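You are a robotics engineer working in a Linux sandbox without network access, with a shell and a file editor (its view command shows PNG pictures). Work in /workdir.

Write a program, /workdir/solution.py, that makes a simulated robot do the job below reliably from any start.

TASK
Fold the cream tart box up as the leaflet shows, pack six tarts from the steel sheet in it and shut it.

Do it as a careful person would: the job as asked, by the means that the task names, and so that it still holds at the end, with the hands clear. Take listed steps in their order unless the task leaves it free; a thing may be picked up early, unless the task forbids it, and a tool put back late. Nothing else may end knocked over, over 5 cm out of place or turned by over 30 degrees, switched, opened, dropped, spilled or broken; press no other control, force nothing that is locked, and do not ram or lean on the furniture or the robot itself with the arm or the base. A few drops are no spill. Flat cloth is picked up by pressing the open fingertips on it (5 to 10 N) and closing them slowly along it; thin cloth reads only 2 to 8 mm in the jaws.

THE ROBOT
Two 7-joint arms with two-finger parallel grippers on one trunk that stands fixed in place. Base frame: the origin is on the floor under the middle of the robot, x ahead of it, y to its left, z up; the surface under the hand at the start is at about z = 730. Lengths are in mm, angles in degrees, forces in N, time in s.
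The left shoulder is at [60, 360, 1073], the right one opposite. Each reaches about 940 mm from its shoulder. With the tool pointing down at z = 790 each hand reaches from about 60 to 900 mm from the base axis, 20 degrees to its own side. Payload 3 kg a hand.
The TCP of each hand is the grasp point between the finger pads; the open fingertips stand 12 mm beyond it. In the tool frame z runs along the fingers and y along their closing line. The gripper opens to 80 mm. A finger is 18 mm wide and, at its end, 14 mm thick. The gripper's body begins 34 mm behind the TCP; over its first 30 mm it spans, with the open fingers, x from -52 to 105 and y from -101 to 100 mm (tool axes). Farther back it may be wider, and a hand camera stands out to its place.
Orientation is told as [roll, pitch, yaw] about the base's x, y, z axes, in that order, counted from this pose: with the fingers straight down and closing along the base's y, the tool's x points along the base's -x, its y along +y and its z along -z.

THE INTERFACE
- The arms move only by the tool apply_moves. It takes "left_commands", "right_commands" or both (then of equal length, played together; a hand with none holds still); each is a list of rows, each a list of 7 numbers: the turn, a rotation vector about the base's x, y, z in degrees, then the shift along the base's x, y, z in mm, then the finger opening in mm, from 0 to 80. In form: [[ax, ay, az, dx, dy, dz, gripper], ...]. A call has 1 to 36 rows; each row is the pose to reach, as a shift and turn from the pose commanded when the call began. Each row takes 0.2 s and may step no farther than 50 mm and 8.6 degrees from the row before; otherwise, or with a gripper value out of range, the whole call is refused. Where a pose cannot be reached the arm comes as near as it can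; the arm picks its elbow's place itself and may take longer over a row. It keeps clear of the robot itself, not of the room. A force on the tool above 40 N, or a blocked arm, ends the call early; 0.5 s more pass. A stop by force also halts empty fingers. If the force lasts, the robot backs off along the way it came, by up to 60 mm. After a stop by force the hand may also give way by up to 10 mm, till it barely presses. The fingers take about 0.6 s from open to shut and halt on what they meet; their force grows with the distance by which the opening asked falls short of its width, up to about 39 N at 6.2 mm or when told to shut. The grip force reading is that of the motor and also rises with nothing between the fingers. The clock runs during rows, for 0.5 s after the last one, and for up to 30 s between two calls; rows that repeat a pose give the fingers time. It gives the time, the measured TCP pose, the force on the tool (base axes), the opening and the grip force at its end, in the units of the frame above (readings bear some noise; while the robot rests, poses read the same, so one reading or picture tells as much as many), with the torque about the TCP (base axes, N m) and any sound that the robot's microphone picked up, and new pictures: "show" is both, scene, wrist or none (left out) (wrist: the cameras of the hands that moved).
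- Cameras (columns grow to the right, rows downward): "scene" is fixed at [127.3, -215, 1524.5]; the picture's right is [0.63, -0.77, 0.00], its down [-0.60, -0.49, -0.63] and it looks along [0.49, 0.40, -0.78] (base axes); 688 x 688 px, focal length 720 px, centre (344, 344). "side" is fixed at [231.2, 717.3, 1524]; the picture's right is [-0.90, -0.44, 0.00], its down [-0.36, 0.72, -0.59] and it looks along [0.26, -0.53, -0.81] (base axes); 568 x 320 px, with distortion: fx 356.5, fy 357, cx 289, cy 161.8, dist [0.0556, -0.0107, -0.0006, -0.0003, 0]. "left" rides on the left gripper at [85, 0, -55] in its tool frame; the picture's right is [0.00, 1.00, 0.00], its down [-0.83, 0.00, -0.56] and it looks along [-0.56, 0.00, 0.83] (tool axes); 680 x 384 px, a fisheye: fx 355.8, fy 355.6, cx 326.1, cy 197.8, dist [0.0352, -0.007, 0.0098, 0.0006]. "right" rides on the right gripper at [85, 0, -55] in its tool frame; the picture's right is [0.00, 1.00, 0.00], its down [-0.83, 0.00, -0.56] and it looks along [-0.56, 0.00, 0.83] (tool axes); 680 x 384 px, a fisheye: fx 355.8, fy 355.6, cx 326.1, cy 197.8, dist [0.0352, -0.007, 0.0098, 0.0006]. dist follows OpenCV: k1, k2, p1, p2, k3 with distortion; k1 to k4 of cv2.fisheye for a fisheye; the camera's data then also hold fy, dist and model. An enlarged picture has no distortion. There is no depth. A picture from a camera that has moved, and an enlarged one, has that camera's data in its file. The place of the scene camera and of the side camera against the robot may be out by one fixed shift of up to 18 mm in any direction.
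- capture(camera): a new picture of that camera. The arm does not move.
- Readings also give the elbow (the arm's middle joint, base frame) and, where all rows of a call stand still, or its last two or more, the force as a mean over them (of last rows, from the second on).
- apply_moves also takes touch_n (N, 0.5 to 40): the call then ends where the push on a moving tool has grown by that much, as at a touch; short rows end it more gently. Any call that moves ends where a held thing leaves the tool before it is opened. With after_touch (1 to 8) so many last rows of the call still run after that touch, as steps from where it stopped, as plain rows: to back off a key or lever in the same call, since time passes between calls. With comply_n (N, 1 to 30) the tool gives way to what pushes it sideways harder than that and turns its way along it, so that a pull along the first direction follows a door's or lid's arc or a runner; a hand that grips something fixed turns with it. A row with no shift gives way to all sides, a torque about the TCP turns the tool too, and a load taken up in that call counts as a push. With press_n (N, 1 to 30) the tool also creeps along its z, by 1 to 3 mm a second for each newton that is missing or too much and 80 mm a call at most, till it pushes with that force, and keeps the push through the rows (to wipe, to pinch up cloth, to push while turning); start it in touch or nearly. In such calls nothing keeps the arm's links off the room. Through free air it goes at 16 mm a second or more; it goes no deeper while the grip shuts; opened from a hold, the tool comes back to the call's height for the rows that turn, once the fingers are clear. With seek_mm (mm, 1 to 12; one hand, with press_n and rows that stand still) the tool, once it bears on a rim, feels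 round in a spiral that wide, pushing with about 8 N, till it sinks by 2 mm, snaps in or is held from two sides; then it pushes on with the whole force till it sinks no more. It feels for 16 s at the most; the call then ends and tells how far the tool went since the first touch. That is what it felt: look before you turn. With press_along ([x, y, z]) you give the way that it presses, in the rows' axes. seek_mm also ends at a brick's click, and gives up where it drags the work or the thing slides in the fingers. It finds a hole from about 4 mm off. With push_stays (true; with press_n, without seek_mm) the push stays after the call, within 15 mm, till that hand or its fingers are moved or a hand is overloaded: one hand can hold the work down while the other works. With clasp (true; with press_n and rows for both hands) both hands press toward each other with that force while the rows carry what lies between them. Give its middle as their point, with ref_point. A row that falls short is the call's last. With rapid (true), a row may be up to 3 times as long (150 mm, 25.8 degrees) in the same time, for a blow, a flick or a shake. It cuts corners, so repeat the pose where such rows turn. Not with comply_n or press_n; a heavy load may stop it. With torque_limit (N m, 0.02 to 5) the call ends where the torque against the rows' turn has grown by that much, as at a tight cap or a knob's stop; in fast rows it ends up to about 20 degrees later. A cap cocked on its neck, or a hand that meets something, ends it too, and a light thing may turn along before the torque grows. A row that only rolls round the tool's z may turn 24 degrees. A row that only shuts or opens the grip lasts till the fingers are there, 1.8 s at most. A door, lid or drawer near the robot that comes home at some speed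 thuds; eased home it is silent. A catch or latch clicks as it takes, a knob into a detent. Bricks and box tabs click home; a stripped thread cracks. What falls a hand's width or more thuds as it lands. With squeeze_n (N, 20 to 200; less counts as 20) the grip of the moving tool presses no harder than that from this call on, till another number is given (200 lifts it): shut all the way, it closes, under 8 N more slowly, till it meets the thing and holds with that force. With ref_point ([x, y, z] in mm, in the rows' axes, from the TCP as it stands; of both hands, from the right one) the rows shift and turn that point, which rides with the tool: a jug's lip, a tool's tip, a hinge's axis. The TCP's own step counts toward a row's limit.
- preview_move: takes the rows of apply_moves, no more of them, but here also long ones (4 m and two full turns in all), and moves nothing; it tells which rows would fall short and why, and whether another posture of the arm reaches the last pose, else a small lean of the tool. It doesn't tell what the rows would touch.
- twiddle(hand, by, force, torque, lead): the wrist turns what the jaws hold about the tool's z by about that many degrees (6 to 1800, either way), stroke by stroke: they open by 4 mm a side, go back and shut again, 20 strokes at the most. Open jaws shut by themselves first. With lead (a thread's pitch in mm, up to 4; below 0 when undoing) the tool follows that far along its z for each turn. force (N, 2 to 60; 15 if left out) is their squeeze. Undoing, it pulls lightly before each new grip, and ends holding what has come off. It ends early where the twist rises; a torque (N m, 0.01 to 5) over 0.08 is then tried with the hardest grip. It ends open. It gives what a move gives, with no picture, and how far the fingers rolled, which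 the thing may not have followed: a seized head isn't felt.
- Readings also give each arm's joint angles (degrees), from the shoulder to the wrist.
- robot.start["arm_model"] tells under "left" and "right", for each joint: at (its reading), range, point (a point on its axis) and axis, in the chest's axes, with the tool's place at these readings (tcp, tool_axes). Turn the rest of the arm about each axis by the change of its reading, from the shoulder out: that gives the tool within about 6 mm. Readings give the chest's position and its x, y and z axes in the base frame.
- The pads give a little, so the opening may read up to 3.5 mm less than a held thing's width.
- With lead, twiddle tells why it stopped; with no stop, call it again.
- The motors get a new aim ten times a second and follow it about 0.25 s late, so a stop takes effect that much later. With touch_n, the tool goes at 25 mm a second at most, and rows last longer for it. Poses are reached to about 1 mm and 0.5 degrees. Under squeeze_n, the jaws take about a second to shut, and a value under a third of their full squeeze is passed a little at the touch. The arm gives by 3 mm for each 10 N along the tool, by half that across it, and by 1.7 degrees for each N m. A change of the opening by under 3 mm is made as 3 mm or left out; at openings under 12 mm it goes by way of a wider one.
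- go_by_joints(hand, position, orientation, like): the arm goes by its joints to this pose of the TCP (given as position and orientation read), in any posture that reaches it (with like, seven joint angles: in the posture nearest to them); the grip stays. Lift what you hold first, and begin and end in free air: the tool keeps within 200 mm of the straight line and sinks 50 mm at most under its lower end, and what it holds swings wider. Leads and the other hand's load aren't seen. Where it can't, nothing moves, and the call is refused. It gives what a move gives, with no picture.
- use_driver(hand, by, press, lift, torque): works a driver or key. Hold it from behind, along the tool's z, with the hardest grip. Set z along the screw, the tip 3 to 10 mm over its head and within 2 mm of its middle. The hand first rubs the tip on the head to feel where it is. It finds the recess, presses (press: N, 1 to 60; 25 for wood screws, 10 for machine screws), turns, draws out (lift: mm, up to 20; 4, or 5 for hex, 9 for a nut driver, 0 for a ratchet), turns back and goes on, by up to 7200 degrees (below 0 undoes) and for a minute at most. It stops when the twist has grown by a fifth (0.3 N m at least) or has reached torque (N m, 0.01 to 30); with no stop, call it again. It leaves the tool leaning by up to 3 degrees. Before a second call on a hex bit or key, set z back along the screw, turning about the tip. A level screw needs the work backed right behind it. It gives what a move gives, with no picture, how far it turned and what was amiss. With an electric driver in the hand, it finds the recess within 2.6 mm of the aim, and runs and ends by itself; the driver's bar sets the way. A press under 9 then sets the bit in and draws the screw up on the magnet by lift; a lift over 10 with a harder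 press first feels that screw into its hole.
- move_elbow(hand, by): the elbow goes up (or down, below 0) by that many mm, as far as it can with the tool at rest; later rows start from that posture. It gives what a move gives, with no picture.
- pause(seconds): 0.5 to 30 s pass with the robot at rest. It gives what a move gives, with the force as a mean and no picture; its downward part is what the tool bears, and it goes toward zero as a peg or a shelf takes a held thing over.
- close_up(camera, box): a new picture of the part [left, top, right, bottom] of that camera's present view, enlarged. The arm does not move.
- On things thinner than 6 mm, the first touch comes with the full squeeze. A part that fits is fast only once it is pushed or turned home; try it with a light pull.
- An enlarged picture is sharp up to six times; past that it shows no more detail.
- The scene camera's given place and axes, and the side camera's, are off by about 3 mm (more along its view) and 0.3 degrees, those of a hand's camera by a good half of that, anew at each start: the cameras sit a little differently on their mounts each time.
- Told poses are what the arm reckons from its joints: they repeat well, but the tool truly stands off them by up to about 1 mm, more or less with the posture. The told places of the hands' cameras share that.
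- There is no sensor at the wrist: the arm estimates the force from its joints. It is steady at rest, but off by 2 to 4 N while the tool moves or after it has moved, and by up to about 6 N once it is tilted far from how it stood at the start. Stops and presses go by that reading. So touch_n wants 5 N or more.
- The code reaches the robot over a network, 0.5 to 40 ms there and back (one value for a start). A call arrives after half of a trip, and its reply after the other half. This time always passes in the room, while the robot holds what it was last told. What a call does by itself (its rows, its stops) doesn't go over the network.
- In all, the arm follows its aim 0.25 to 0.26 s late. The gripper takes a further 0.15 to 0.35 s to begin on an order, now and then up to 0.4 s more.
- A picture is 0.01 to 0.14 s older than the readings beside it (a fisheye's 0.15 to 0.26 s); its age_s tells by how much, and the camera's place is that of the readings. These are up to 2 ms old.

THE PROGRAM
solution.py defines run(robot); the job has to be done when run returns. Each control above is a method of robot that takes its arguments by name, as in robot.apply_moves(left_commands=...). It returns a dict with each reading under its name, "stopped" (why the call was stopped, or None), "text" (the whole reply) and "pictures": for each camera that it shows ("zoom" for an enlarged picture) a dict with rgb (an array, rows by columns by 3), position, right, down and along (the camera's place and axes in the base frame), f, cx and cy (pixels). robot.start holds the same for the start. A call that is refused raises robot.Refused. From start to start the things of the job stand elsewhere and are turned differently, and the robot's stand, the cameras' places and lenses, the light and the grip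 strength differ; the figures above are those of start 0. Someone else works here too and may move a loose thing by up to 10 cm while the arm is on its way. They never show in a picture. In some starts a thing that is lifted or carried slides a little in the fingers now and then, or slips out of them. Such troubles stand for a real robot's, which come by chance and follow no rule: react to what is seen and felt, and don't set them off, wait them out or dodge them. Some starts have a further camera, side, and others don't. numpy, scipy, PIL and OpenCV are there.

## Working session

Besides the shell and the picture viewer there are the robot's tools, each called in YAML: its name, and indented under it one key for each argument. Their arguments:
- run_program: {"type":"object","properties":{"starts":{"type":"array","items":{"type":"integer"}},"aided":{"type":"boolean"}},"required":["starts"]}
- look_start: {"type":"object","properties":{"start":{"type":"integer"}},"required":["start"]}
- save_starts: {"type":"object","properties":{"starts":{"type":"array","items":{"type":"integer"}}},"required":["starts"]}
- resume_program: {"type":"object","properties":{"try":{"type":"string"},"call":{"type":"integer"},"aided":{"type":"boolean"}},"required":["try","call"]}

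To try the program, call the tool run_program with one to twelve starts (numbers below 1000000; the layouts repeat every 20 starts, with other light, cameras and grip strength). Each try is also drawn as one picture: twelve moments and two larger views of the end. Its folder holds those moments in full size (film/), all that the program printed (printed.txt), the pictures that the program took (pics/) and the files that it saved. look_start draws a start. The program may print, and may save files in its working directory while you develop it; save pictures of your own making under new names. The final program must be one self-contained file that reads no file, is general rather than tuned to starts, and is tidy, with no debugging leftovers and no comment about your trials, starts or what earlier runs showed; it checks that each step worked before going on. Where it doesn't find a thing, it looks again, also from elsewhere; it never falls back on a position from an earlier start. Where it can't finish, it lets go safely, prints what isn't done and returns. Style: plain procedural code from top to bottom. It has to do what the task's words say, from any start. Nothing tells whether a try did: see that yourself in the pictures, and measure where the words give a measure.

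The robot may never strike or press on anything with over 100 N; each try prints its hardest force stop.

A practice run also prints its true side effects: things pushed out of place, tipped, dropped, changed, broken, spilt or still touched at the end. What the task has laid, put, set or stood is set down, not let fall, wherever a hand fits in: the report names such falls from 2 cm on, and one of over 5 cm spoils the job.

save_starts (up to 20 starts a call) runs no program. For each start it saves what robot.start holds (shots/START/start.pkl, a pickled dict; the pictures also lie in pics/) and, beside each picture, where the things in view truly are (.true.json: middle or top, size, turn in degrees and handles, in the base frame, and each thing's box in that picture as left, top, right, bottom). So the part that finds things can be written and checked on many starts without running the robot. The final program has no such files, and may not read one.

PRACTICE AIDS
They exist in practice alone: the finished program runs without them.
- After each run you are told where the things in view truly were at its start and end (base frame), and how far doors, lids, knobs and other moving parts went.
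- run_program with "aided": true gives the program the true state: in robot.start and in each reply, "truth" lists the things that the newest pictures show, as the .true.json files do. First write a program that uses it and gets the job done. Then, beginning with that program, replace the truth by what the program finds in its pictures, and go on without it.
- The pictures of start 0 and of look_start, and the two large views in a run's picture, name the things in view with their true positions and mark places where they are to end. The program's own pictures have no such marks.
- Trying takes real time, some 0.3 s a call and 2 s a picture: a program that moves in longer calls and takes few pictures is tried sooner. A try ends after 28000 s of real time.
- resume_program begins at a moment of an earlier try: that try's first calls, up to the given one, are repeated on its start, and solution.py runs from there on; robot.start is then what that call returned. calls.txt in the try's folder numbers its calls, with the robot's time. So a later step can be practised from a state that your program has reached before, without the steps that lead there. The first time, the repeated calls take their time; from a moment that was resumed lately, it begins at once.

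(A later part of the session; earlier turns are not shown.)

```bash
cd /workdir; cat lib0.py lib1.py lib2.py | cut -c1-260
```

```text
import numpy as np
import cv2
from scipy.spatial.transform import Rotation as Rot
np.set_printoptions(precision=1, suppress=True, linewidth=200)
R0 = np.diag([-1.0, 1.0, -1.0])
S = {}
def rot(axis, deg):
    a = np.asarray(axis, float)
    return Rot.from_rotvec(a / np.linalg.norm(a) * np.radians(deg)).as_matrix()
def unit(v):
    v = np.asarray(v, float); return v / np.linalg.norm(v)
def measured(h):
    r = S['r']
    return np.array(r[h + '_position'], float), Rot.from_euler('xyz', r[h + '_orientation'], degrees=True).as_matrix() @ R0
def force(h): return np.array(S['r'][h + '_contact_force'], float)
def init(robot):
    S['robot'] = robot; S['r'] = robot.start; S['cmd'] = {}; S['T'] = {}; S['n'] = 0
    for h in ('left', 'right'):
        S['cmd'][h] = measured(h) + (min(80.0, robot.start[h + '_finger_gap']),)
    note(robot.start)
def note(r):
    for t in r.get('truth') or []:
        S['T'][t['name'].replace('cream tart box ', '')] = t
def dense(a, ways, mm, deg):
    out = []
    for b in ways:
        rv = Rot.from_matrix(b[1] @ a[1].T).as_rotvec()
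        n = max(1, int(np.ceil(max(np.linalg.norm(b[0] - a[0]) / mm, np.degrees(np.linalg.norm(rv)) / deg) - 1e-6)))
        for i in range(1, n + 1):
            out.append((a[0] + (b[0] - a[0]) * i / n, Rot.from_rotvec(rv * i / n).as_matrix() @ a[1], a[2] + (b[2] - a[2]) * i / n))
        a = b
    return out
def move(left=None, right=None, mm=40, deg=8, **kw):
    P = {h: dense(S['cmd'][h], w, mm, deg) for h, w in (('left', left), ('right', right)) if w}
    n = max(len(v) for v in P.values())
    for h in P: P[h] += [P[h][-1]] * (n - len(P[h]))
    for i in range(0, n, 36):
        args = {}
        for h in P:
            p0, r0, _ = S['cmd'][h]
            args[h + '_commands'] = [[float(x) for x in np.r_[np.degrees(Rot.from_matrix(R @ r0.T).as_rotvec()), p - p0, np.clip(g, 0, 80)]] for p, R, g in P[h][i:i + 36]]
        r = S['r'] = S['robot'].apply_moves(**args, **kw); S['n'] += 1
        note(r)
        for h in P:
            S['cmd'][h] = P[h][i:i + 36][-1]
            m = measured(h)
            if r['stopped'] or 'press_n' in kw or np.linalg.norm(m[0] - S['cmd'][h][0]) > 12:
                if not kw: print('RESYNC', h, m[0] - S['cmd'][h][0], r['stopped'], [l[:200] for l in r['text'].split('\n') if 'short by' in l])
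                S['cmd'][h] = m + (S['cmd'][h][2],)
        if r['stopped']:
            for h in ('left','right'): S['cmd'][h]=measured(h)+(S['cmd'][h][2],)
            return r
    return r
def sync(h): S['cmd'][h]=measured(h)+(S['cmd'][h][2],)
def project(c, P):
    d = np.asarray(P, float) - np.asarray(c['position'])
    x = d @ np.asarray(c['right']); y = d @ np.asarray(c['down']); z = d @ np.asarray(c['along'])
    k = c.get('dist')
    if c.get('model') == 'fisheye':
        r = np.hypot(x, y) + 1e-9; t = np.arctan2(r, z); t2 = t * t
        s = t * (1 + t2 * (k[0] + t2 * (k[1] + t2 * (k[2] + t2 * k[3])))) / r
        u, v = x * s, y * s
    else:
        u, v = x / z, y / z
    return np.stack([c['cx'] + c['f'] * u, c['cy'] + c.get('fy', c['f']) * v], -1)
def zoom(P, size=300, cam='scene'):
    c = S['robot'].start['pictures'][cam] if cam in S['robot'].start['pictures'] else None
    if c is None:
        c = S.setdefault('cam' + cam, None) or S['robot'].capture(camera=cam)['pictures'][cam]; S['cam' + cam] = c
    uv = project(c, P); h = size / 2 * c['f'] / np.linalg.norm(np.asarray(P) - c['position'])
    H, W = c['rgb'].shape[:2]
    u = np.clip(uv[0], h, W - h); v = np.clip(uv[1], h, H - h)
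    r = S['robot'].close_up(camera=cam, box=[int(max(0, u - h)), int(max(0, v - h)), int(min(W, u + h)), int(min(H, v + h))]); S['n'] += 1
    note(r)
    return r
def angles(r):
    o = []
    for t in r.get('truth') or []:
        if 'now' in t: o.append('%s=%d' % (t['name'].replace('cream tart box ', '').replace('left ', 'L').replace('right ', 'R'), t['now']))
        elif t['name'] == 'cream tart box': o.append('box=%s y%d t%d' % ([int(x) for x in t['centre']], t['yaw'], t['tilt']))
    return ' '.join(o)
def tool(z, cam):
    z = unit(z); x = np.asarray(cam, float); x = unit(x - z * (x @ z))
    return np.stack([x, np.cross(z, x), z], 1)
def frame():
    t = S['T']['cream tart box']
    return np.array([t['centre'][0], t['centre'][1], 730.0]), rot([0, 0, 1], t['yaw'])
def B(p, F=None):
    o, R = F or S['F']
    return o + R @ np.asarray(p, float)
def BR(R, F=None):
    return (F or S['F'])[1] @ R
def local(p, F=None):
    o, R = F or S['F']
    return R.T @ (np.asarray(p, float) - o)
def at(p, R, g, pt=(0, 0, 12)):
    Rw = BR(R)
    return (B(p) - Rw @ np.asarray(pt, float), Rw, g)
def tip(h):
    p, R = measured(h)
    return local(p + R[:, 2] * 12)
def rep(tag, h, z=None, size=300):
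    s = '%s [%d] tip %s F %s gap %.1f/%.1f %s' % (tag, S['n'], tip(h), S['F'][1].T @ force(h), S['r'][h + '_finger_gap'], S['r'][h + '_finger_force'], S['r']['stopped'] or '')
    if z is not None:
        s += ' | ' + angles(zoom(B(z), size))
    print(s)
def shifted(h, d, g=None):
    p, R, g0 = S['cmd'][h]
    return (p + np.asarray(d, float), R, g0 if g is None else g)
def lean(cam, deg):
    c = unit(cam)
    return tool(-c * np.sin(np.radians(deg)) - np.array([0, 0, 1.]) * np.cos(np.radians(deg)), c)
def planar(C, u, cam):
    C=np.asarray(C,float); u=np.asarray(u,float); up=np.array([0,0,1.])
    def f(pu,pz,phi,g,off=0):
        a=np.radians(phi); e=u*np.cos(a)+up*np.sin(a); z=u*np.sin(a)-up*np.cos(a)
        return at(C+u*pu+up*pz-e*off,tool(z,cam),g)
    return f
def rep(tag, h, z=None, size=200, only=None):
    r=S['r']
    s = '%s [%d] tip %s F %s T %s gap %.1f/%.1f %s' % (tag, S['n'], tip(h), S['F'][1].T @ force(h), S['F'][1].T @ np.array(r[h+'_ft_torque'])*10, r[h + '_finger_gap'], r[h + '_finger_force'], (r['stopped'] or '')[:70])
    snd=[l for l in r['text'].split('\n') if 'sound' in l or 'click' in l]
    if snd: s+=' SND '+' '.join(snd)[:80]
    if z is not None:
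        a=angles(zoom(B(z), size))
        import re
        s += ' | ' + re.sub(r'[A-Za-z][a-zA-Z ]*=-?0(?= |$) ?','',a)
    print(s)
TH=2.9
def gap(h): return S['r'][h+'_finger_gap']
def gf(h): return S['r'][h+'_finger_force']
def look(name=None,Z=(0,0,0),size=300):
    zoom(B(Z),size)
    if name: return S['T'][name]['now']
def reframe():
    zoom(B([0,0,0]),250); S['F']=frame()
def mv(h,ways,**kw): return move(**{h:ways},**kw)
def ang(*names): return '/'.join('%.0f'%S['T'][n]['now'] if n in S['T'] else '?' for n in names)
def grab(h,E,u,cam,g,phis,names,press=5.5,keep=4.5,rate=2,out=4,watch=True):
    """E: point of the edge; the outer finger comes down outside it, the inner one g further in"""
    f=planar(E,u,cam); Z=np.array(E)
    t0=-np.degrees(TH/(g+14)); c=out-g/2; z0=TH-g/2*np.radians(-t0)
    mv(h,[f(c,60,t0,g)]); mv(h,[f(c,5,t0,g)],mm=10); mv(h,[f(c,z0-press,t0,g)],mm=1.5)
    gc=g; s=names[0]+' N%.0f:'%force(h)[2]
    while gf(h)<keep and gc>g-18:
        gc-=3.3; mv(h,[f(c,z0-press,t0,gc)]*2); s+=' %.1f/%.1f'%(gap(h),gf(h))
    g0=gap(h); ua=c-g0/2-14; s+=' |'
    def st(phi):
        p=f(ua,TH-press,phi,g0,-g0/2-14) if phi>0 else f(ua+14,TH-press,phi,g0,-g0/2)
        return (p[0],p[1],gc)
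    for phi in phis:
        g0=gap(h)
        mv(h,[st(0),st(phi)] if phi==phis[0] else [st(phi)],mm=10,deg=rate)
        if watch: look(None,Z,250)
        s+=' p%d:%s(%.1f)'%(phi,ang(*names),gf(h))
        if S['r']['stopped']: break
        if gf(h)<keep and phi!=phis[-1]:
            gc-=3.3; mv(h,[st(phi)]*2); s+='>%.1f'%gf(h)
    mv(h,[shifted(h,[0,0,press+2])],mm=2)
    mv(h,[shifted(h,[0,0,8],min(80,gc+20)),shifted(h,[0,0,70],min(80,gc+20))],mm=10)
    look(None,Z,250); print(s,'end',ang(*names))
    reframe()
UP=np.array([0,0,1.])
def yawof(R): return np.degrees(np.arctan2(-R[1,0],-R[0,0]))
LIM={'left':(-213,115),'right':(-99,229)}
def wrap(h,y):
    mid=sum(LIM[h])/2
    return (y-mid+180)%360-180+mid
def route(h,pose,z=None):
    p0,Ra,g0=S['cmd'][h]; p1,Rb,g1=pose
    z=max(p0[2],p1[2]) if z is None else z
    ya,yb=wrap(h,yawof(Ra)),wrap(h,yawof(Rb))
    w=[(np.r_[p0[:2],max(z,p0[2])],Ra,g0)] if z>p0[2]+1 else []
    if abs(yb-ya)>120:
        for t in (1/3,2/3):
            w.append((np.r_[(p0+(p1-p0)*t)[:2],z],rot(UP,ya+(yb-ya)*t)@R0,g1))
    w.append((np.r_[p1[:2],max(z,p1[2])],Rb,g1))
    if z>p1[2]+1: w.append(pose)
    return w
def go(z=860,**kw):
    return move(**{h:route(h,p,z) for h,p in kw.items()})
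def pin(h,xy,cam,g=80,press=7,ln=0):
    R=lean(cam,ln); pt=(9*np.sign(ln),0,12)
    mv(h,[at([*xy,TH+4],R,g,pt)],mm=15); mv(h,[at([*xy,TH-press],R,g,pt)],mm=1.6)
def up(h,d=80,g=None):
    mv(h,[shifted(h,[0,0,10]),],mm=4); mv(h,[shifted(h,[0,0,d-10],g)],mm=20)
def arcpose(C,u,cam,g):
    C=np.asarray(C,float);u=np.asarray(u,float);cam=np.asarray(cam,float);s=np.sign(cam@u)
    def f(th,r,ln=0,dz=0,du=0):
        t=np.radians(th); e=u*np.cos(t)+UP*np.sin(t); n=u*np.sin(t)-UP*np.cos(t)
        return at(C+UP*(1.45+dz)+e*r+n*1.45+u*du,lean(cam,ln*s),g,(-9*s,0,12))
    return f
def preview(**W):
    P={h:dense(S['cmd'][h],w,400,60) for h,w in W.items()}
    n=max(len(v) for v in P.values()); args={}
    for h in P:
        P[h]+=[P[h][-1]]*(n-len(P[h])); p0,r0,_=S['cmd'][h]
        args[h+'_commands']=[[float(x) for x in np.r_[np.degrees(Rot.from_matrix(R@r0.T).as_rotvec()),p-p0,g]] for p,R,g in P[h]]
    return S['robot'].preview_move(**args)
def drag(h,xy,yaw,grip=(0,25),cam=(-1,0,0),press=5):
    R=lean(cam,0)
    go(**{h:at([*grip,60],R,80)}); pin(h,grip,cam,press=press)
    S['F']=(np.array([*xy,730.]),rot(UP,yaw))
    mv(h,[at([*grip,TH-press],R,80)],mm=6,deg=2); rep('drag',h)
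    up(h,70); reframe(); print('frame',S['F'][0],S['T']['cream tart box']['yaw'])
def drag2(xy,yaw,press=4.5):
    G={'left':(0,235),'right':(0,-125)}; R=lean([-1,0,0],0)
    P=lambda z:{h:at([*G[h],z],R,0) for h in G}
    go(**P(60)); move(**{h:[p] for h,p in P(TH+4).items()},mm=15); move(**{h:[p] for h,p in P(TH-press).items()},mm=1.6)
    o0,R1=S['F']; y0=np.degrees(np.arctan2(R1[1,0],R1[0,0])); o1=np.array([*xy,730.])
    n=int(max(np.linalg.norm(o1-o0)/6,abs(yaw-y0)/1.5))+1; W={h:[] for h in G}
    for i in range(1,n+1):
        S['F']=(o0+(o1-o0)*i/n,rot(UP,y0+(yaw-y0)*i/n))
        for h,p in P(TH-press).items(): W[h].append(p)
    move(**W); rep('drag','left'); rep('drag','right')
    move(**{h:[shifted(h,[0,0,8])] for h in G},mm=4); move(**{h:[shifted(h,[0,0,70])] for h in G})
    reframe(); print('frame',S['F'][0],S['T']['cream tart box']['yaw'])
from scipy.optimize import least_squares
def fk(h,q):
    m=S['AM'][h]; P=np.array(m['point']+[m['tcp']],float); A=np.array(m['axis'],float); T=np.array(m['tool_axes'],float).T
    for i in range(7):
        R=rot(A[i],q[i]-m['at'][i]); P[i+1:]=(P[i+1:]-P[i])@R.T+P[i]; A[i+1:]=A[i+1:]@R.T; T=R@T
    return P+[0,0,1073],T
def ik(h,p,R,q3=0):
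    rg=np.array(S['AM'][h]['range'],float); sg=-1 if h=='left' else 1
    az=np.degrees(np.arctan2(p[1]+sg*360,p[0]-60))
    q0=np.clip([sg*az,25,q3,120,0,40,sg*(az-wrap(h,yawof(R)))],rg[:,0]+1,rg[:,1]-1)
    def res(q):
        P,T=fk(h,q); return np.r_[P[7]-p,300*Rot.from_matrix(T@R.T).as_rotvec(),(q[2]-q3)]
    r=least_squares(res,q0,bounds=(rg[:,0],rg[:,1]),xtol=1e-4); return r.x,np.linalg.norm(r.fun[:6])
def posture(h,q3=0):
    p,R,g=S['cmd'][h]; q,e=ik(h,p,R,q3)
    if abs(q[2]-S['r'][h+'_joint angles'][2])<6: return
    S['r']=S['robot'].go_by_joints(hand=h,position=[float(x) for x in p],orientation=[float(x) for x in Rot.from_matrix(R@R0).as_euler('xyz',degrees=True)],like=[float(x) for x in q]); S['n']+=1
    S['cmd'][h]=measured(h)+(g,)
def q(h): return np.array(S['r'][h+'_joint angles']).round().astype(int)
AM_FIXED=None
S['AM']={'left': {'at': [0.6, -4.17, -0.23, 123.94, 0.02, 60.23, 0.46], 'range': [[-164.0, 164.0], [-99.0, 99.0], [-164.0, 164.0], [6.0, 174.0], [-164.0, 164.0], [-33.0, 179.0], [-209.0, 119.0]], 'point': [[60.0, 360.0, 0.0], [60.0, 360.0, 0.0], [37.0, 360.2, 
```

```bash
cd /workdir; cat lib3.py lib4.py
```

```text
def oerr(h):
    return S['F'][1].T@np.degrees(Rot.from_matrix(measured(h)[1]@S['cmd'][h][1].T).as_rotvec())
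def perr(h): return S['F'][1].T@(measured(h)[0]-S['cmd'][h][0])
def rp(tag,h,Z=None,*names):
    s='%s[%d] F%s dp%s do%s g%.1f/%.1f'%(tag,S['n'],S['F'][1].T@force(h),perr(h),oerr(h),gap(h),gf(h))
    if S['r']['stopped']: s+=' STOP '+S['r']['stopped'][:90]
    snd=[l for l in S['r']['text'].split('\n') if 'sound' in l or 'click' in l or 'heard' in l]
    if snd: s+=' SND '+' '.join(snd)[:80]
    if Z is not None:
        a=angles(zoom(B(Z),250)); import re
        if S.get('only'): a=' '.join('%s=%d'%(n.replace('left ','L').replace('right ','R').replace(' ',''),S['T'][n]['now']) for n in S['only'] if n in S['T'])
        a=re.sub(r'[A-Za-z][a-zA-Z ]*=-?0(?= |$) ?','',a); a=re.sub(r'box=.*? t\d+ ?','',a)
        t=S['T']['cream tart box']; s+=' |%s t%d '%(local(t['centre'])[:2].round().astype(int),t['tilt'])+a
    print(s.replace('  ',' '))
def ratchet(W,C,u,cam,L,g,top,name,first=19,push=8.5):
    f=arcpose(C,u,cam,g); Z=np.array(C)+np.array(u)*L/2; step=np.degrees(1.8/L)
    mv(W,[f(0,L+5,0,5)],mm=15)
    w=[f(0,L+5,0,-0.7),f(0,L-push,0,-0.7)]+[f(t,L-push) for t in np.arange(step,first+.1,step)]
    mv(W,w,mm=2.2); rp('ratchet1',W,Z)
    mv(W,[f(first-5,L-push+3),f(first-10,L-push+5),f(first-10,L+5)],mm=2.2); rp(' rel',W,Z)
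    w=[f(0,L+5,0,3),f(0,L+5,0,-0.7),f(0,L-push,0,-0.7)]
    mv(W,w,mm=2.2); rp(' push',W,Z)
    for ts in np.array_split(np.arange(step,top+.1,step),4):
        mv(W,[f(t,L-push*np.interp(t,[20,45],[1,.3]),0,-np.interp(t,[20,45],[0,4])) for t in ts],mm=3); rp(' th%d'%ts[-1],W,Z)
    mv(W,[f(top*.7,L-2,0,-4),f(top*.4,L,0,-4),f(top*.4,L+10,0,-4),f(top*.4,L+10,0,60)],mm=8); rp(' free',W,Z)
def cgeom(L,a,th,h=12,pmax=25):
    t=np.radians(th); n=np.array([np.sin(t),-np.cos(t)]); piv=np.array([-a-14,1.45])
    d=L*np.array([np.cos(t),np.sin(t)])+1.45*n-piv; D=np.hypot(*d); b=np.arctan2(d[1],d[0])
    phi=np.clip(b-np.arcsin(min(1,h/D)),0,np.radians(pmax))
    if th>90+np.degrees(phi):
        phi=min(np.radians(pmax),np.arctan2(*((L-9)*np.array([np.sin(t),np.cos(t)])+1.45*n[::-1]-piv[::-1])))
        return np.degrees(phi),(1.45-n@piv)/(n@[np.cos(phi),np.sin(phi)])-14
    return np.degrees(phi),D*np.cos(b-phi)-14
def compass(h,C,u,cam,L,a,th0,th1,N=17,pmax=25,watch=5):
    f=planar(C,u,cam); Z=np.array(C); hc=min(14,L*np.sin(np.radians(th0))-3)
    def P(phi,g,n=N,dz=0):
        return f(-a-14,TH+dz-n/2.8,phi+np.degrees(n*(g/2+14)*KR),g,-g/2-14)
    phi,g=cgeom(L,a,th0,hc,pmax); g0=min(80,g+6)
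    go(**{h:P(phi,g0,0,65)}); mv(h,[P(phi,g0,0,4)],mm=12); mv(h,[P(phi,g0,0),P(phi,g0)],mm=1.6,deg=1.2); rp('compass',h,Z)
    w=[]; gl=g0
    for th in np.arange(th0,th1+.1,1.):
        p,g=cgeom(L,a,th,hc,pmax)
        if g<12.5: break
        if g<gl-3.3 or th==th1: w+=[P(p,gl),P(p,g)] if abs(p-phi)>1.5 else [P(p,g)]; gl=g; phi=p
    for ws in np.array_split(np.arange(len(w)),watch):
        mv(h,[w[i] for i in ws]+[w[ws[-1]]],mm=10,deg=4); rp(' g%.0f'%w[ws[-1]][2],h,Z)
    p,g=cgeom(L,a,max(th0,0.57*(th1-13)-8),hc,pmax); g=min(80,g+4)
    mv(h,[P(p,g)],mm=3); mv(h,[P(p,g),P(p,g,0,3)],mm=3); mv(h,[P(p,g,0,70)],mm=15); rp(' free',h,Z)
KR=np.radians(4)/1000
def edgelift(h,C,u,cam,L=45,press=9,b=22,top=30):
    f=planar(C,u,cam); Z=np.array(C); d=3; t=np.radians(b); g=(L+d)*np.cos(t)+TH*np.sin(t)
    def P(du,dz,phi,gc):
        p=f(-d+du,TH+dz,phi,g,-g/2) if phi<=0 else f(-d-14+du,TH+dz,phi,g,-g/2-14)
        return (p[0],p[1],gc)
    go(**{h:P(10,60,-b,g)}); mv(h,[P(10,1.5,-b,g)],mm=8); mv(h,[P(-1.5,1.5,-b,g),P(-1.5,-press,-b,g)],mm=1.8)
    gc=g-3.6; mv(h,[P(-1.5,-press,-b,gc)]*3); rp('edge',h,Z)
    for ps in ((-16,-8,0),(10,20,top)):
        mv(h,[P(-1.5,-press,p,gc) for p in ps],mm=5,deg=3); rp(' phi%d'%ps[-1],h,Z)
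    gc-=6.6; mv(h,[P(-1.5,-press,top,gc+3.3)]*2+[P(-1.5,-press,top,gc)]*2); rp(' close',h,Z)
    mv(h,[P(-1.5,-press,p,gc+10) for p in (top,20,10,0)],mm=5,deg=4)
    mv(h,[P(-1.5,4,0,gc+10)],mm=3); mv(h,[P(5,4,0,gc+22)]*2+[P(5,70,0,gc+22)],mm=12); rp(' free',h,Z)
def park(h):
    p=np.array([430,560,930.]) if h=='left' else np.array([480,-150,900.])
    go(**{h:(p,rot(UP,wrap(h,yawof(S['cmd'][h][1])))@R0,80)},z=880)
X=np.array([1.,0,0]); Y=np.array([0,1.,0])
OUT={'left':X,'right':-X}
OTHER={'left':'right','right':'left'}
def psi(F=None):
    R=(F or S['F'])[1]; return np.degrees(np.arctan2(R[1,0],R[0,0]))
def mkF(x,y,a): return (np.array([x,y,730.]),rot(UP,a))
def truthF():
    zoom(B([0,0,0]),420); S['F']=frame(); print('frame',S['F'][0][:2],psi().round(1))
def slide(goal,press=4.5,G={'left':(118,100),'right':(-40,-158)},cams={'left':X,'right':-Y}):
    P=lambda z:{h:at([*G[h],z],lean(cams[h],0),0) for h in G}
    go(**P(60)); move(**{h:[p] for h,p in P(TH+4).items()},mm=15); move(**{h:[p] for h,p in P(TH-press).items()},mm=1.8)
    W={h:[] for h in G}
    for o1,y1 in goal:
        o0=S['F'][0]; y0=psi(); o1=np.array([*o1,730.])
        n=int(max(np.linalg.norm(o1-o0)/14,abs(y1-y0)/4.5))+1
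        for i in range(1,n+1):
            S['F']=(o0+(o1-o0)*i/n,rot(UP,y0+(y1-y0)*i/n))
            for h,p in P(TH-press).items(): W[h].append(p)
    move(**W); rp('slide','left'); rp('slide','right')
    move(**{h:[shifted(h,[0,0,8]),shifted(h,[0,0,16]),shifted(h,[0,0,50]),shifted(h,[0,0,90])] for h in G})
    truthF()
def press_pin(h,xy,cam,press=9.5,g=80,tilt=0):
    R=rot(X,tilt)@lean(cam,0); mv(h,[at([*xy,TH+3],R,g)],mm=15); mv(h,[at([*xy,TH-press],R,g)],mm=2.1)
def truth0():
    r=S['robot'].capture(camera='scene'); note(r); S['F']=frame(); print('frame',S['F'][0][:2],psi().round(1))
def fold(W,C,u,L,pinxy,top,g=60,push=9,dbg=False,hold=20):
    P=OTHER[W]; u=np.array(u,float); C=np.array(C,float); Z=C+u*L/2; D=Z if dbg else None
    def f(pu,z,ln): return at(C+u*pu+UP*z,lean(u,ln),g,(-9,0,12))
    def arc(th,ln=15,s=9,r=L):
        t=np.radians(th); d=max(t,np.radians(90-ln)); s=min(s,(r*np.sin(t)-18*np.sin(np.radians(ln)))/np.sin(d))
        return f(r*np.cos(t)+1.45*np.sin(t)-s*np.cos(d),1.45+r*np.sin(t)-1.45*np.cos(t)-s*np.sin(d),ln)
    move(**{P:[at([*pinxy,75],lean(-u,0),80)],W:[f(L+4,75,0)]})
    sync(P); sync(W); press_pin(P,pinxy,-u); rp('pin',P)
    mv(W,[f(L+4,4,0)],mm=15); mv(W,[f(L+4,-1.5,0)],mm=2); z0=tip(W)[2]
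    r=L-push
    mv(W,[f(L+4,z0+.6,0),f(L-1,z0+.6,0),f(r,z0+.3,0)],mm=2.2); rp('push',W,D)
    mv(W,[f(r,z0+z,l) for z,l in ((1.3,2),(2.5,6),(3.8,10),(5.2,14),(7,15))]+[f(r*np.cos(t),r*np.sin(t),15) for t in np.radians(np.arange(19,48,4))]); rp(' 45',W,Z)
    mv(W,[f(L*np.cos(t)-3,L*np.sin(t)-9,15) for t in np.radians([35,28,21])]+[f(L+5,5.5,15)],mm=4)
    mv(W,[arc(t) for t in np.arange(12,61,4)]); rp(' 60',W,D)
    mv(W,[arc(t,min(15,178-t)) for t in np.linspace(67,top,12)]); S['robot'].pause(seconds=hold); rp(' top',W,Z)
    mv(W,[arc(t) for t in np.linspace(top-10,70,8)]+[f(22,45,8),f(26,75,0)])
    up(P,80); rp(' free',W,Z)
def earpose(sx,sy):
    def f(th,z=14,dr=0):
        a=np.radians(th); e=np.array([-sx*np.sin(a),sy*np.cos(a),0]); n=np.array([sx*np.cos(a),sy*np.sin(a),0])
        h=np.array([sx*(91.5+np.interp(th,[60,120],[2,7])),sy*73.5,z]); ln=np.interp(th,[50,90],[20,0])
        if th<=90: return at(h+e*(np.interp(th,[60,90],[44,48])+dr)+n*1.45+Y*sy*14,lean(X*sx,ln),0,(-9,0,12))
        return at(h+e*np.interp(th,[90,120],[30,40])+n*1.45+Y*sy*14,lean(X*sx,0),0,(9,0,12))
    return f
def ear(W,sx,sy,top,hold=0):
    f=earpose(sx,sy); Z=[sx*90,sy*80,20]
    mv(W,[f(-25,80,-12)]); mv(W,[f(-25,14,-12)],mm=15); t0=-10
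    for tp in top:
        mv(W,[f(t) for t in np.arange(t0,tp+.1,10)]+[f(tp)])
        if hold: S['robot'].pause(seconds=hold)
        rp('ear %d'%tp,W,Z); t0=(tp*.35)//10*10
        mv(W,[f(t) for t in np.arange(tp-15,t0,-15)]); rp(' back',W,Z)
    mv(W,[shifted(W,[0,0,70])],mm=20)
def ear(W,sx,sy,top=135,hold=8):
    f=earpose(sx,sy); Z=[sx*90,sy*80,20]
    mv(W,[f(-25,80,-12)]); mv(W,[f(-25,14,-12)],mm=15)
    mv(W,[f(t) for t in np.arange(-10,top,10)]+[f(top)]); S['robot'].pause(seconds=hold); rp('ear',W,Z)
    mv(W,[f(t) for t in np.arange(top-15,55,-15)]+[f(55),f(55,70)]); rp(' back',W,Z)
def ears():
    for W,sx in (('left',1),('right',-1)):
        P=OTHER[W]; xy=(-60*sx,-107*sx)
        move(**{P:[at([*xy,80],lean(OUT[P],0),0)],W:[at([120*sx,100*sx,85],lean(OUT[W],0),0)]})
        press_pin(P,xy,OUT[P],6,0)
        ear(W,sx,sx); ear(W,sx,-sx); up(P,80); truthF()
def front(dbg=True):
    W,P='right','left'; H=np.array([0,-76.5,1.45]); Z=[0,-80,20]; D=Z if dbg else None
    def f(x,y,z,ln=0,g=0):
        R=rot(X,ln)@lean(-X,0); s=np.sign(R[1,1])
        return at([x,y,z],R,g,(0,s*(g/2+14),12))
    move(**{P:[at([55,92,80],lean(X,0),80)],W:[f(-22,-174.3,80)]})
    press_pin(P,(55,92),X,tilt=.7); rp('pin',P)
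    x=-18; L=93.8; e=-170.3; r=L-6
    mv(W,[f(x,e-4,4)],mm=15); mv(W,[f(x,e-4,-1.5)],mm=2); z0=tip(W)[2]
    mv(W,[f(x,e-4,z0+.6),f(x,e+1,z0+.6),f(x,e+6,z0+.3)],mm=2.2); rp('push',W,D)
    mv(W,[f(x,-76.5-np.sqrt(r*r-z*z),z,min(10,z*1.8)) for z in (1,2.5,4,6,8,11,14,18,22,26,30,35,40,45,50)]); rp(' 35',W,Z)
    mv(W,[f(x,-76.5-np.sqrt(L*L-z*z),z-9,10) for z in (45,35,25)]+[f(x,e-8,6,10)],mm=8); rp(' rel',W,D)
    x=-68; L=96.5
    mv(W,[f(x,e-30,5.5,0,38)]+[f(x,e-30,5.5,0,38)]*3,mm=15)
    def a1(th):
        t=np.radians(th); return f(x,-76.5-L*np.cos(t)-1.45*np.sin(t)+1.5,max(5.5,1.45+L*np.sin(t)-11),np.interp(th,[10,30],[0,10]),38)
    mv(W,[a1(t) for t in np.arange(6,51,4)]); rp(' 50',W,D)
    mv(W,[a1(t) for t in np.arange(55,91,5)]); rp(' 90',W,D)
    def a2(th,g=38):
        t=np.radians(th); return f(x,-76.5+40*np.sin(t)-1.45*np.cos(t),46.7+40*np.cos(t)+1.45*np.sin(t),10,g)
    mv(W,[a2(t) for t in np.arange(7.5,46,7.5)]); rp(' a45',W,D)
    mv(W,[a2(t) for t in np.arange(52.5,76,7.5)]); rp(' a75',W,D)
    mv(W,[f(x,-38,z,10,38) for z in (53,49,45,41)]); rp(' z41',W,D)
    mv(W,[f(x,-38,z,ln,38) for z,ln in ((37,10),(33,8),(29,6),(25,4))]); rp(' z25',W,D)
    mv(W,[f(x,-39,z,ln,38) for z,ln in ((20,2),(15,0),(10,0))]); rp(' z10',W,D)
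    for g in (28,18,12,0):
        mv(W,[at([x,-73,10],lean(-X,0),g)]*3,squeeze_n=25); rp(' g%d'%g,W,D)
    mv(W,[at([x,-73,10],lean(-X,0),24)]*3); rp(' open',W,D)
    mv(W,[at([x,-73,80],lean(-X,0),24)],mm=15); up(P,80); rp(' free',W,Z)
def carry(h,p,cam,goals,lift=1.5):
    R=lean(cam,0); P=lambda z,g:at([*p,z],R,g)
    go(**{h:P(85,36)}); mv(h,[P(16,36)],mm=15); mv(h,[P(16,0)]*5,squeeze_n=25); rp('pinch',h)
    w=[P(16+lift,0)]
    for o1,y1 in goals:
        o0=S['F'][0]; y0=psi(); o1=np.array([*o1,730.]); y1=y0+(y1-y0+180)%360-180
        n=int(max(np.linalg.norm(o1-o0)/12,abs(y1-y0)/4))+1
        for i in range(1,n+1):
            S['F']=(o0+(o1-o0)*i/n,rot(UP,y0+(y1-y0)*i/n)); w.append(P(16+lift,0))
    mv(h,w+[P(16,0)]); mv(h,[P(16,36)]*3); mv(h,[P(90,36)],mm=20); truthF()
```

```bash
cd /workdir; cat lib5.py; ls old; cat show.sh; cat t3.py
```

```text
def flap(C,u,L,g,x0=0):
    u=np.array(u,float); C=np.array(C,float)
    def f(pu,z,ln): return at(C+u*pu+UP*z,lean(u,ln),g,(-9,0,12))
    def arc(th,ln=15,s=9,r=L):
        t=np.radians(th); d=max(t,np.radians(90-ln)); s=min(s,(r*np.sin(t)-2-18*np.sin(np.radians(ln)))/np.sin(d)) if th<90 else s
        return f(r*np.cos(t)+1.45*np.sin(t)-s*np.cos(d),1.45+r*np.sin(t)-1.45*np.cos(t)-s*np.sin(d),ln)
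    return f,arc
def fold(W,C,u,L,pinxy,top,g=60,push=9,dbg=False,hold=20,pin2=None,pl=0):
    P=OTHER[W]; u=np.array(u,float); C=np.array(C,float); Z=C+u*L/2; D=Z if dbg else None
    f,arc=flap(C,u,L,g)
    pp=lambda z:at([*pinxy,z],lean(-u,pl),80,(9 if pl else 0,0,12))
    move(**{P:[pp(75)],W:[f(L+5,75,0)]})
    sync(P); sync(W); mv(P,[pp(TH+3)],mm=15); mv(P,[pp(TH-10.5)],mm=2.1); rp('pin',P)
    mv(W,[f(L+5,2.5,0)],mm=15); mv(W,[f(L+5,-1.5,0)],mm=.7); z0=tip(W)[2]; print('z0',z0,force(W))
    r=L-push
    z=z0+.7; mv(W,[f(L+5,z,0)]*2+[f(L+3.5,z,0)]); b=tip(W)[2]-z; z-=b; z0-=b
    mv(W,[f(L+3,z,0),f(r,z,0)],mm=2.2); print('bias %.1f true z %.1f'%(b,tip(W)[2]-z0-b)); rp('push',W,D)
    mv(W,[f(r,z0+z,l) for z,l in ((1.5,2),(2.6,6),(3.9,10),(5.3,14),(7,15))]+[f(r*np.cos(t),r*np.sin(t),15) for t in np.radians(np.arange(19,48,4))]); rp(' 45',W,Z)
    mv(W,[f(L*np.cos(t)-3,L*np.sin(t)-9,15) for t in np.radians([35,28,21])]+[f(L+5,7,15)],mm=4)
    mv(W,[arc(t) for t in np.arange(14,61,4)]); rp(' 60',W,D)
    if pin2:
        mv(W,[arc(t) for t in (50,40,30)]); up(P,25); mv(P,[at([*pin2,20],lean(-u,0),80)]); sync(P); press_pin(P,pin2,-u,6); mv(W,[arc(t) for t in (40,50,60)])
    mv(W,[arc(t,min(15,178-t)) for t in np.linspace(67,top,13)]); S['robot'].pause(seconds=hold); rp(' top',W,Z)
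    mv(W,[arc(t) for t in np.linspace(top-10,70,8)]+[f(22,45,8),f(26,75,0)])
    up(P,80); rp(' free',W,Z)
def backwall():
    W,P='left','right'; Z=[0,120,40]; L=189.4; f,arc=flap([0,76.5,0],Y,L,60); H=np.array([0,76.5,1.45])
    hold=lambda z,g:at([-92,-15,z],lean(-Y,0),g)
    move(**{P:[hold(85,36)],W:[f(L+26,75,0)]}); sync(P); sync(W)
    mv(P,[hold(16,36)],mm=15); mv(P,[hold(16,0)]*5,squeeze_n=25); mv(P,[hold(12,0)],mm=1.5); rp('hold',P)
    mv(W,[f(L+26,2.5,0)],mm=15); mv(W,[f(L+26,-1.5,0)],mm=.7); z0=tip(W)[2]; r=L-4
    z=z0+1.2; mv(W,[f(L+26,z,0)]*2+[f(L+5,z,0)],mm=6); b=tip(W)[2]-z; z-=b; z0-=b
    mv(W,[f(L+3,z,0),f(r,z,0)],mm=2.2); rp('push',W,Z)
    for ts in ((.4,1,2,3,4,6,8,10),(13,16,19,22,25),(28,31,34,37,40)):
        mv(W,[f(r*np.cos(t),z+r*np.sin(t),min(15,np.degrees(t)*2)) for t in np.radians(ts)]); rp(' t%d'%ts[-1],W,Z)
    mv(W,[f(r*np.cos(t),z+r*np.sin(t),15) for t in np.radians([35,30,25,20,15,10,6])]+[f(L+14,12,15)]); rp(' let',W,Z)
    for ts in (np.arange(8,41,4),np.arange(44,65,4),np.arange(66,91,4)):
        mv(W,[arc(t,15,15,L-1.4) for t in ts]); rp(' a%d'%ts[-1],W,Z)
    S['robot'].pause(seconds=8); rp(' hold',P)
    mv(W,[arc(t,15,15,L) for t in np.arange(84,35,-6)]); mv(W,[shifted(W,BR(np.eye(3))@[0,50,0]),shifted(W,BR(np.eye(3))@[0,50,120])]); rp(' free',W,Z)
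    mv(P,[hold(16,0),hold(16,36),hold(16,36),hold(16,36),hold(90,36)],mm=20); go(right=(np.array([560,-150,900.]),S['cmd'][P][1],80)); truthF(); rp(' end',W,Z)
def rq(tag,h):
    for c in ('scene','side'): note(S['robot'].capture(camera=c))
    t=S['T']['cream tart box']
    snd=[l for l in S['r']['text'].split('\n') if 'sound' in l or 'click' in l or 'heard' in l or 'micro' in l]
    print(tag,'F',S['F'][1].T@force(h),'tip',tip(h),local(t['centre'])[:2].round(),'t',t['tilt'],' '.join('%s=%.0f'%(n.replace('left ','L').replace('right ','R').replace(' ',''),S['T'][n]['now']) for n in S['only'] if n in S['T']),snd,(S['r']['stopped'] or '')[:40])
def lidpose(phi,ln=15,s=20,g=60,dz=0):
    b=np.radians(np.interp(phi,[44,98,130,180],[33,70,90,90])); t=np.radians(phi); d=max(t,np.radians(90-ln))
    y=76.5+45*np.cos(b)+143*np.cos(t)+1.45*np.sin(t)-s*np.cos(d); z=1.45+45*np.sin(b)+143*np.sin(t)-1.45*np.cos(t)-s*np.sin(d)
    return at([0,y,z+dz],lean(Y,ln),g,(-9,0,12))
def shut():
    W,P='left','right'
    hold=lambda z:at([0,-76,z],lean(-Y,30),60)
    go(**{P:hold(110)}); mv(P,[hold(55)],mm=15); mv(P,[hold(45)],mm=1.5); rq('hold',P)
    p=lidpose(30); go(**{W:p},z=900)
    mv(W,[lidpose(t) for t in np.arange(35,101,5)]); rq('100',W)
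    mv(W,[lidpose(t) for t in np.arange(105,126,5)]); rq('125',W)
    mv(P,[at([0,-110,70],lean(-Y,30),60),at([0,-220,130],lean(-Y,0),60)],mm=25); rq('away',W)
    for ts in ((130,135,140,145,150),(154,158,161,163),(165,167,169),(171,173,175),(177,179,180)):
        mv(W,[lidpose(t,min(15,180-t)) for t in ts]); rq('%d'%ts[-1],W)
    mv(W,[lidpose(180,0,dz=-3)],mm=1); rq('press',W); S['robot'].pause(seconds=10)
    mv(W,[lidpose(180,0,dz=10)],mm=3); rq('up10',W)
    mv(W,[lidpose(180,0,dz=40),lidpose(180,0,dz=140)],mm=10); rq('up',W)
    S['robot'].pause(seconds=10); rq('later',W)
def tarts(targets):
    h='right'; r=S['robot'].capture(camera='scene')
    T=[t['centre'] for t in r['truth'] if t['name']=='tart']; print(T)
    spots=[(-52,30,-45),(0,30,45),(52,30,45),(-52,-26,45),(0,-26,45),(52,-26,45)]
    for c,(x,y,a),g in zip(sorted(T,key=lambda c:-c[1]),spots,targets):
        R=BR(rot(UP,a)@lean(-Y,0)); P=lambda z,g:(np.array([c[0],c[1],730+z+12.]),R,g); Q=lambda z,g:(B([x,y,z+12]),R,g)
        go(**{h:P(60,60)},z=850); sync(h); mv(h,[P(8,60)],mm=15); mv(h,[P(8,48)]*3); s='%.1f/%.1f'%(gap(h),gf(h)); mv(h,[P(8,g)]*5); s+=' g%.1f: %.1f/%.1f'%(g,gap(h),gf(h))
        mv(h,[P(14,g)],mm=3); mv(h,[P(90,g)],mm=15); s+=' up %.1f/%.1f F%s'%(gap(h),gf(h),force(h))
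        mv(h,[Q(90,g)],mm=25); mv(h,[Q(12,g)],mm=15); mv(h,[Q(7,g)],mm=2); s+=' dn %.1f/%.1f %s'%(gap(h),gf(h),(S['r']['stopped'] or '')[:50])
        mv(h,[Q(7,48)]*4); mv(h,[Q(90,48)],mm=15); print(s)
    go(right=(np.array([560,-150,900.]),rot(UP,90)@R0,80)); r=S['robot'].capture(camera='scene')
    print([local(t['centre']).round() for t in r['truth'] if t['name']=='tart'])
def onlid(beta,lever,ln=15,dz=0):
    b=np.radians(beta); y=76.5-lever*np.cos(b)+1.45*np.sin(b); z=46.45+lever*np.sin(b)+1.45*np.cos(b)
    return at([0,y,z+dz],lean(Y,ln),60,(-9,0,12))
def ontuck(beta,th,rho,dy=0):
    b,t=np.radians([beta,th]); a=143+rho*np.cos(t)+1.45*np.sin(t); d=rho*np.sin(t)-1.45*np.cos(t)
    return at([0,76.5-a*np.cos(b)-d*np.sin(b)+dy,46.45+a*np.sin(b)-d*np.cos(b)],lean(-Y,20),60,(-9,0,12))
def shut():
    W,P='left','right'
    hold=lambda z:at([0,-78,z],lean(-Y,35),60)
    go(**{P:hold(58)},z=800); sync(P); mv(P,[hold(44)],mm=1.5); rq('hold',P)
    p=lidpose(28,s=14); go(**{W:p},z=900)
    mv(W,[lidpose(t,s=np.interp(t,[70,100],[14,20])) for t in np.arange(32,101,4)]); rq('100',W)
    mv(W,[lidpose(t) for t in np.arange(105,136,5)]); S['robot'].pause(seconds=5); rq('135',W)
    mv(P,[at([0,-90,52],lean(-Y,35),60),at([0,-125,80],lean(-Y,20),60)],mm=8); rq('away',W)
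    mv(W,[onlid(b,np.interp(b,[21,45],[52,123]),np.interp(b,[21,45],[12,15])) for b in np.arange(43,20.9,-2)]); rq('21',W)
    mv(P,[ontuck(21,60,25,-12),ontuck(21,60,25)],mm=8); rq('near',P)
    mv(P,[ontuck(21,t,25) for t in np.arange(64,103,4.2)]); rq('in',P); rq('  ',W)
    bs=np.arange(20,11.9,-1)
    move(**{W:[onlid(b,52,b-6,-1.5) for b in bs],P:[ontuck(b,102,np.interp(b,[12,21],[20,25])) for b in bs]}); rq('12',P); rq('  ',W)
    mv(W,[onlid(b,52,min(5,b),-2.5) for b in (11,10,9)]); rq('9',P)
    mv(P,[ontuck(12,102,20,-20),at([0,-200,110],lean(-Y,0),60)],mm=12); rq('away',W)
    mv(W,[onlid(b,52,min(3,b),-3) for b in (8,6,4,2,0)]); rq('0',W)
    S['robot'].pause(seconds=10)
    mv(W,[onlid(0,52,0,10)],mm=2); rq('up10',W)
    mv(W,[onlid(0,125,0,20),onlid(0,125,0,8)],mm=15);mv(W,[onlid(0,125,0,-3)],mm=2); rq('press',W); S['robot'].pause(seconds=5)
    mv(W,[onlid(0,125,0,10),onlid(0,125,0,140)],mm=10); rq('up',W)
    S['robot'].pause(seconds=20); rq('later',W)
def onlid(beta,lever,ln=15,dz=0):
    b=np.radians(beta); y=78.7-lever*np.cos(b)+1.45*np.sin(b); z=46.4+lever*np.sin(b)+1.45*np.cos(b)
    return at([0,y,z+dz],lean(Y,ln),60,(-9,0,12))
def shut():
    W,P='left','right'
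    hold=lambda z:at([0,-78,z],lean(-Y,35),60)
    guide=lambda y,z,ln=20:at([0,y,z],lean(-Y,ln),60,(-9,0,12))
    go(**{P:hold(58)},z=800); sync(P); mv(P,[hold(43)],mm=1.5); rq('hold',P)
    p=lidpose(28,s=14); go(**{W:p},z=900)
    mv(W,[lidpose(t,s=np.interp(t,[70,100],[14,20])) for t in np.arange(32,101,4)]+[lidpose(t) for t in np.arange(105,126,5)]); rq('125',W)
    mv(W,[onlid(b,np.interp(b,[38,52],[55,118])) for b in np.arange(52,37.9,-1)]); rq('38',W)
    move(**{P:[at([0,-90,54],lean(-Y,35),60),guide(-105,72,25)]},mm=8)
    mv(W,[onlid(b,55,np.interp(b,[22,38],[12,15])) for b in np.arange(36,21.9,-2)]); rq('22',W)
    mv(P,[guide(-88,73)],mm=8); mv(P,[guide(-55,73)],mm=3); rq('in',P); rq('  ',W)
    bs=np.arange(21,11.9,-1)
    move(**{W:[onlid(b,55,b-10,-1) for b in bs],P:[guide(np.interp(b,[12,21],[-58,-55]),np.interp(b,[12,21],[59,72])) for b in bs]}); rq('12',P); rq('  ',W)
    mv(P,[guide(-80,62)],mm=4); mv(P,[at([0,-200,110],lean(-Y,0),60)],mm=20); rq('away',W)
    mv(W,[onlid(b,55,min(2,b),-3) for b in (10,8,6,4,2,0)]); rq('0',W)
    mv(W,[onlid(0,55,0,-5)],mm=1); rq('0',W)
    S['robot'].pause(seconds=10)
    mv(W,[onlid(0,55,0,10)],mm=2); rq('up10',W)
    mv(W,[onlid(0,55,0,140)],mm=10); rq('up',W)
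    S['robot'].pause(seconds=30); rq('later',W)
e1.py
e10.py
e11.py
e12.py
e13.py
e14.py
e15.py
e16.py
e17.py
e18.py
e19.py
e2.py
e20.py
e21.py
e22.py
e23.py
e24.py
e25.py
e3.py
e4.py
e5.py
e6.py
e7.py
e8.py
e9.py
lib0.py
lib1.py
lib2.py
lib3.py
lib4.py
lib5.py
#!/bin/bash
cut -c1-${2:-200} $(ls -d /workdir/runs/* | tail -1)/printed.txt | head -${1:-100}
exec(open('off.py').read())
def mapview(V,boxes):
    ims=[]
    for v in V:
        im=straightened(v['pic'])[0]; ims.append(np.dstack([from_above({**v,'c':im[...,i]},'c',outside=np.nan) for i in range(3)])); ims[-1][from_above(v,'seen')<1]=np.nan
    im=cv2.resize(np.nan_to_num(np.nanmedian(ims,0)).astype(np.uint8),None,fx=2,fy=2)
    px=lambda P:np.round(((np.array(P)[...,:2]-GRID[0,0])/CELL*2)[...,::-1]).astype(np.int32)
    x,y,a=S['leaflet']; cv2.polylines(im,[px([(x+s*210*sin(a),y-s*210*cos(a)) for s in (-1,1)])],False,(255,0,0),1)
    cv2.polylines(im,[px([(S['edge'],-400),(S['edge'],S['wall']),(900,S['wall'])])],False,(255,255,0),1)
    c,(l,w),a=S['sheet']; cv2.polylines(im,[px(cv2.boxPoints((c,(l+92,w+92),a)))],True,(255,0,255),1)
    for b,col in boxes:
        for c in panel_corners(b).values(): cv2.polylines(im,[cv2.convexHull(px(c))],True,col,1)
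    return im[::-1,::-1][60:,60:-60].copy()
if __name__=='__main__':
  ims=[]
  for s in (20,21,24,25,27,33):
    reset(); V=views_in(f'runs/063_start{s}')[:-1]
    TT=json.load(open(f'runs/063_start{s}/snap1.json'))['truth']
    T=[t for t in json.load(open(f'runs/063_start{s}/snap0.json'))['truth'] if t['name']=='cream tart box'][0]
    b=fit(V,dict(x=T['centre'][0],y=T['centre'][1],yaw=T['yaw']))[0]; S['box']=b=calibrate(V,b)
    tr=np.array([t['centre'][:2] for t in TT if t['name']=='tart'])
    for h in (20,23):
        E=[]
        for v in V:
            for t in find_tarts(v,h): e=t-tr[np.linalg.norm(tr-t,axis=1).argmin()]; d=t-v['position'][:2]; E.append((np.linalg.norm(e),e@unit(d)/np.linalg.norm(d)*(v['position'][2]-750)))
        print('  h',h,len(E),np.median(E,0),np.max(E,0)[0],end='')
    S['sheet']=cv2.minAreaRect(tr.astype(np.float32)); t=time.time(); read_table(V[:4]); print('\n',s,S['edge'],S['wall'],np.array(S['leaflet']),'%.1f'%(time.time()-t),'contra %.3f'%contradiction(V,b))
    boxes=[]
    for st,upd,col in (('walls',{},(0,255,0)),('wings',{'left side':88,'right side':88,'front wall':90,'wall top':80,'inner wall':100,**{h+e:90 for h in HANDS for e in (' front ear',' back ear')}},(0,255,255)),('lid',{'left wing':90,'right wing':90},(0,0,0))):
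        S['box']={**S['box'],**upd}; t=time.time(); p,m=best_place(st); t1=time.time()-t; path=plan_path(p,box_margin); print('   ',st,p,'%.0f'%m,len(path),'%.0f'%box_margin(path[1:]).min(),'%.1f %.1f'%(t1,time.time()-t))
        S['box']={**S['box'],**dict(zip(PLACE,p))}; boxes.append((S['box'],col))
    ims.append(mapview(V[:4],boxes))
  sheet(ims,3)
```

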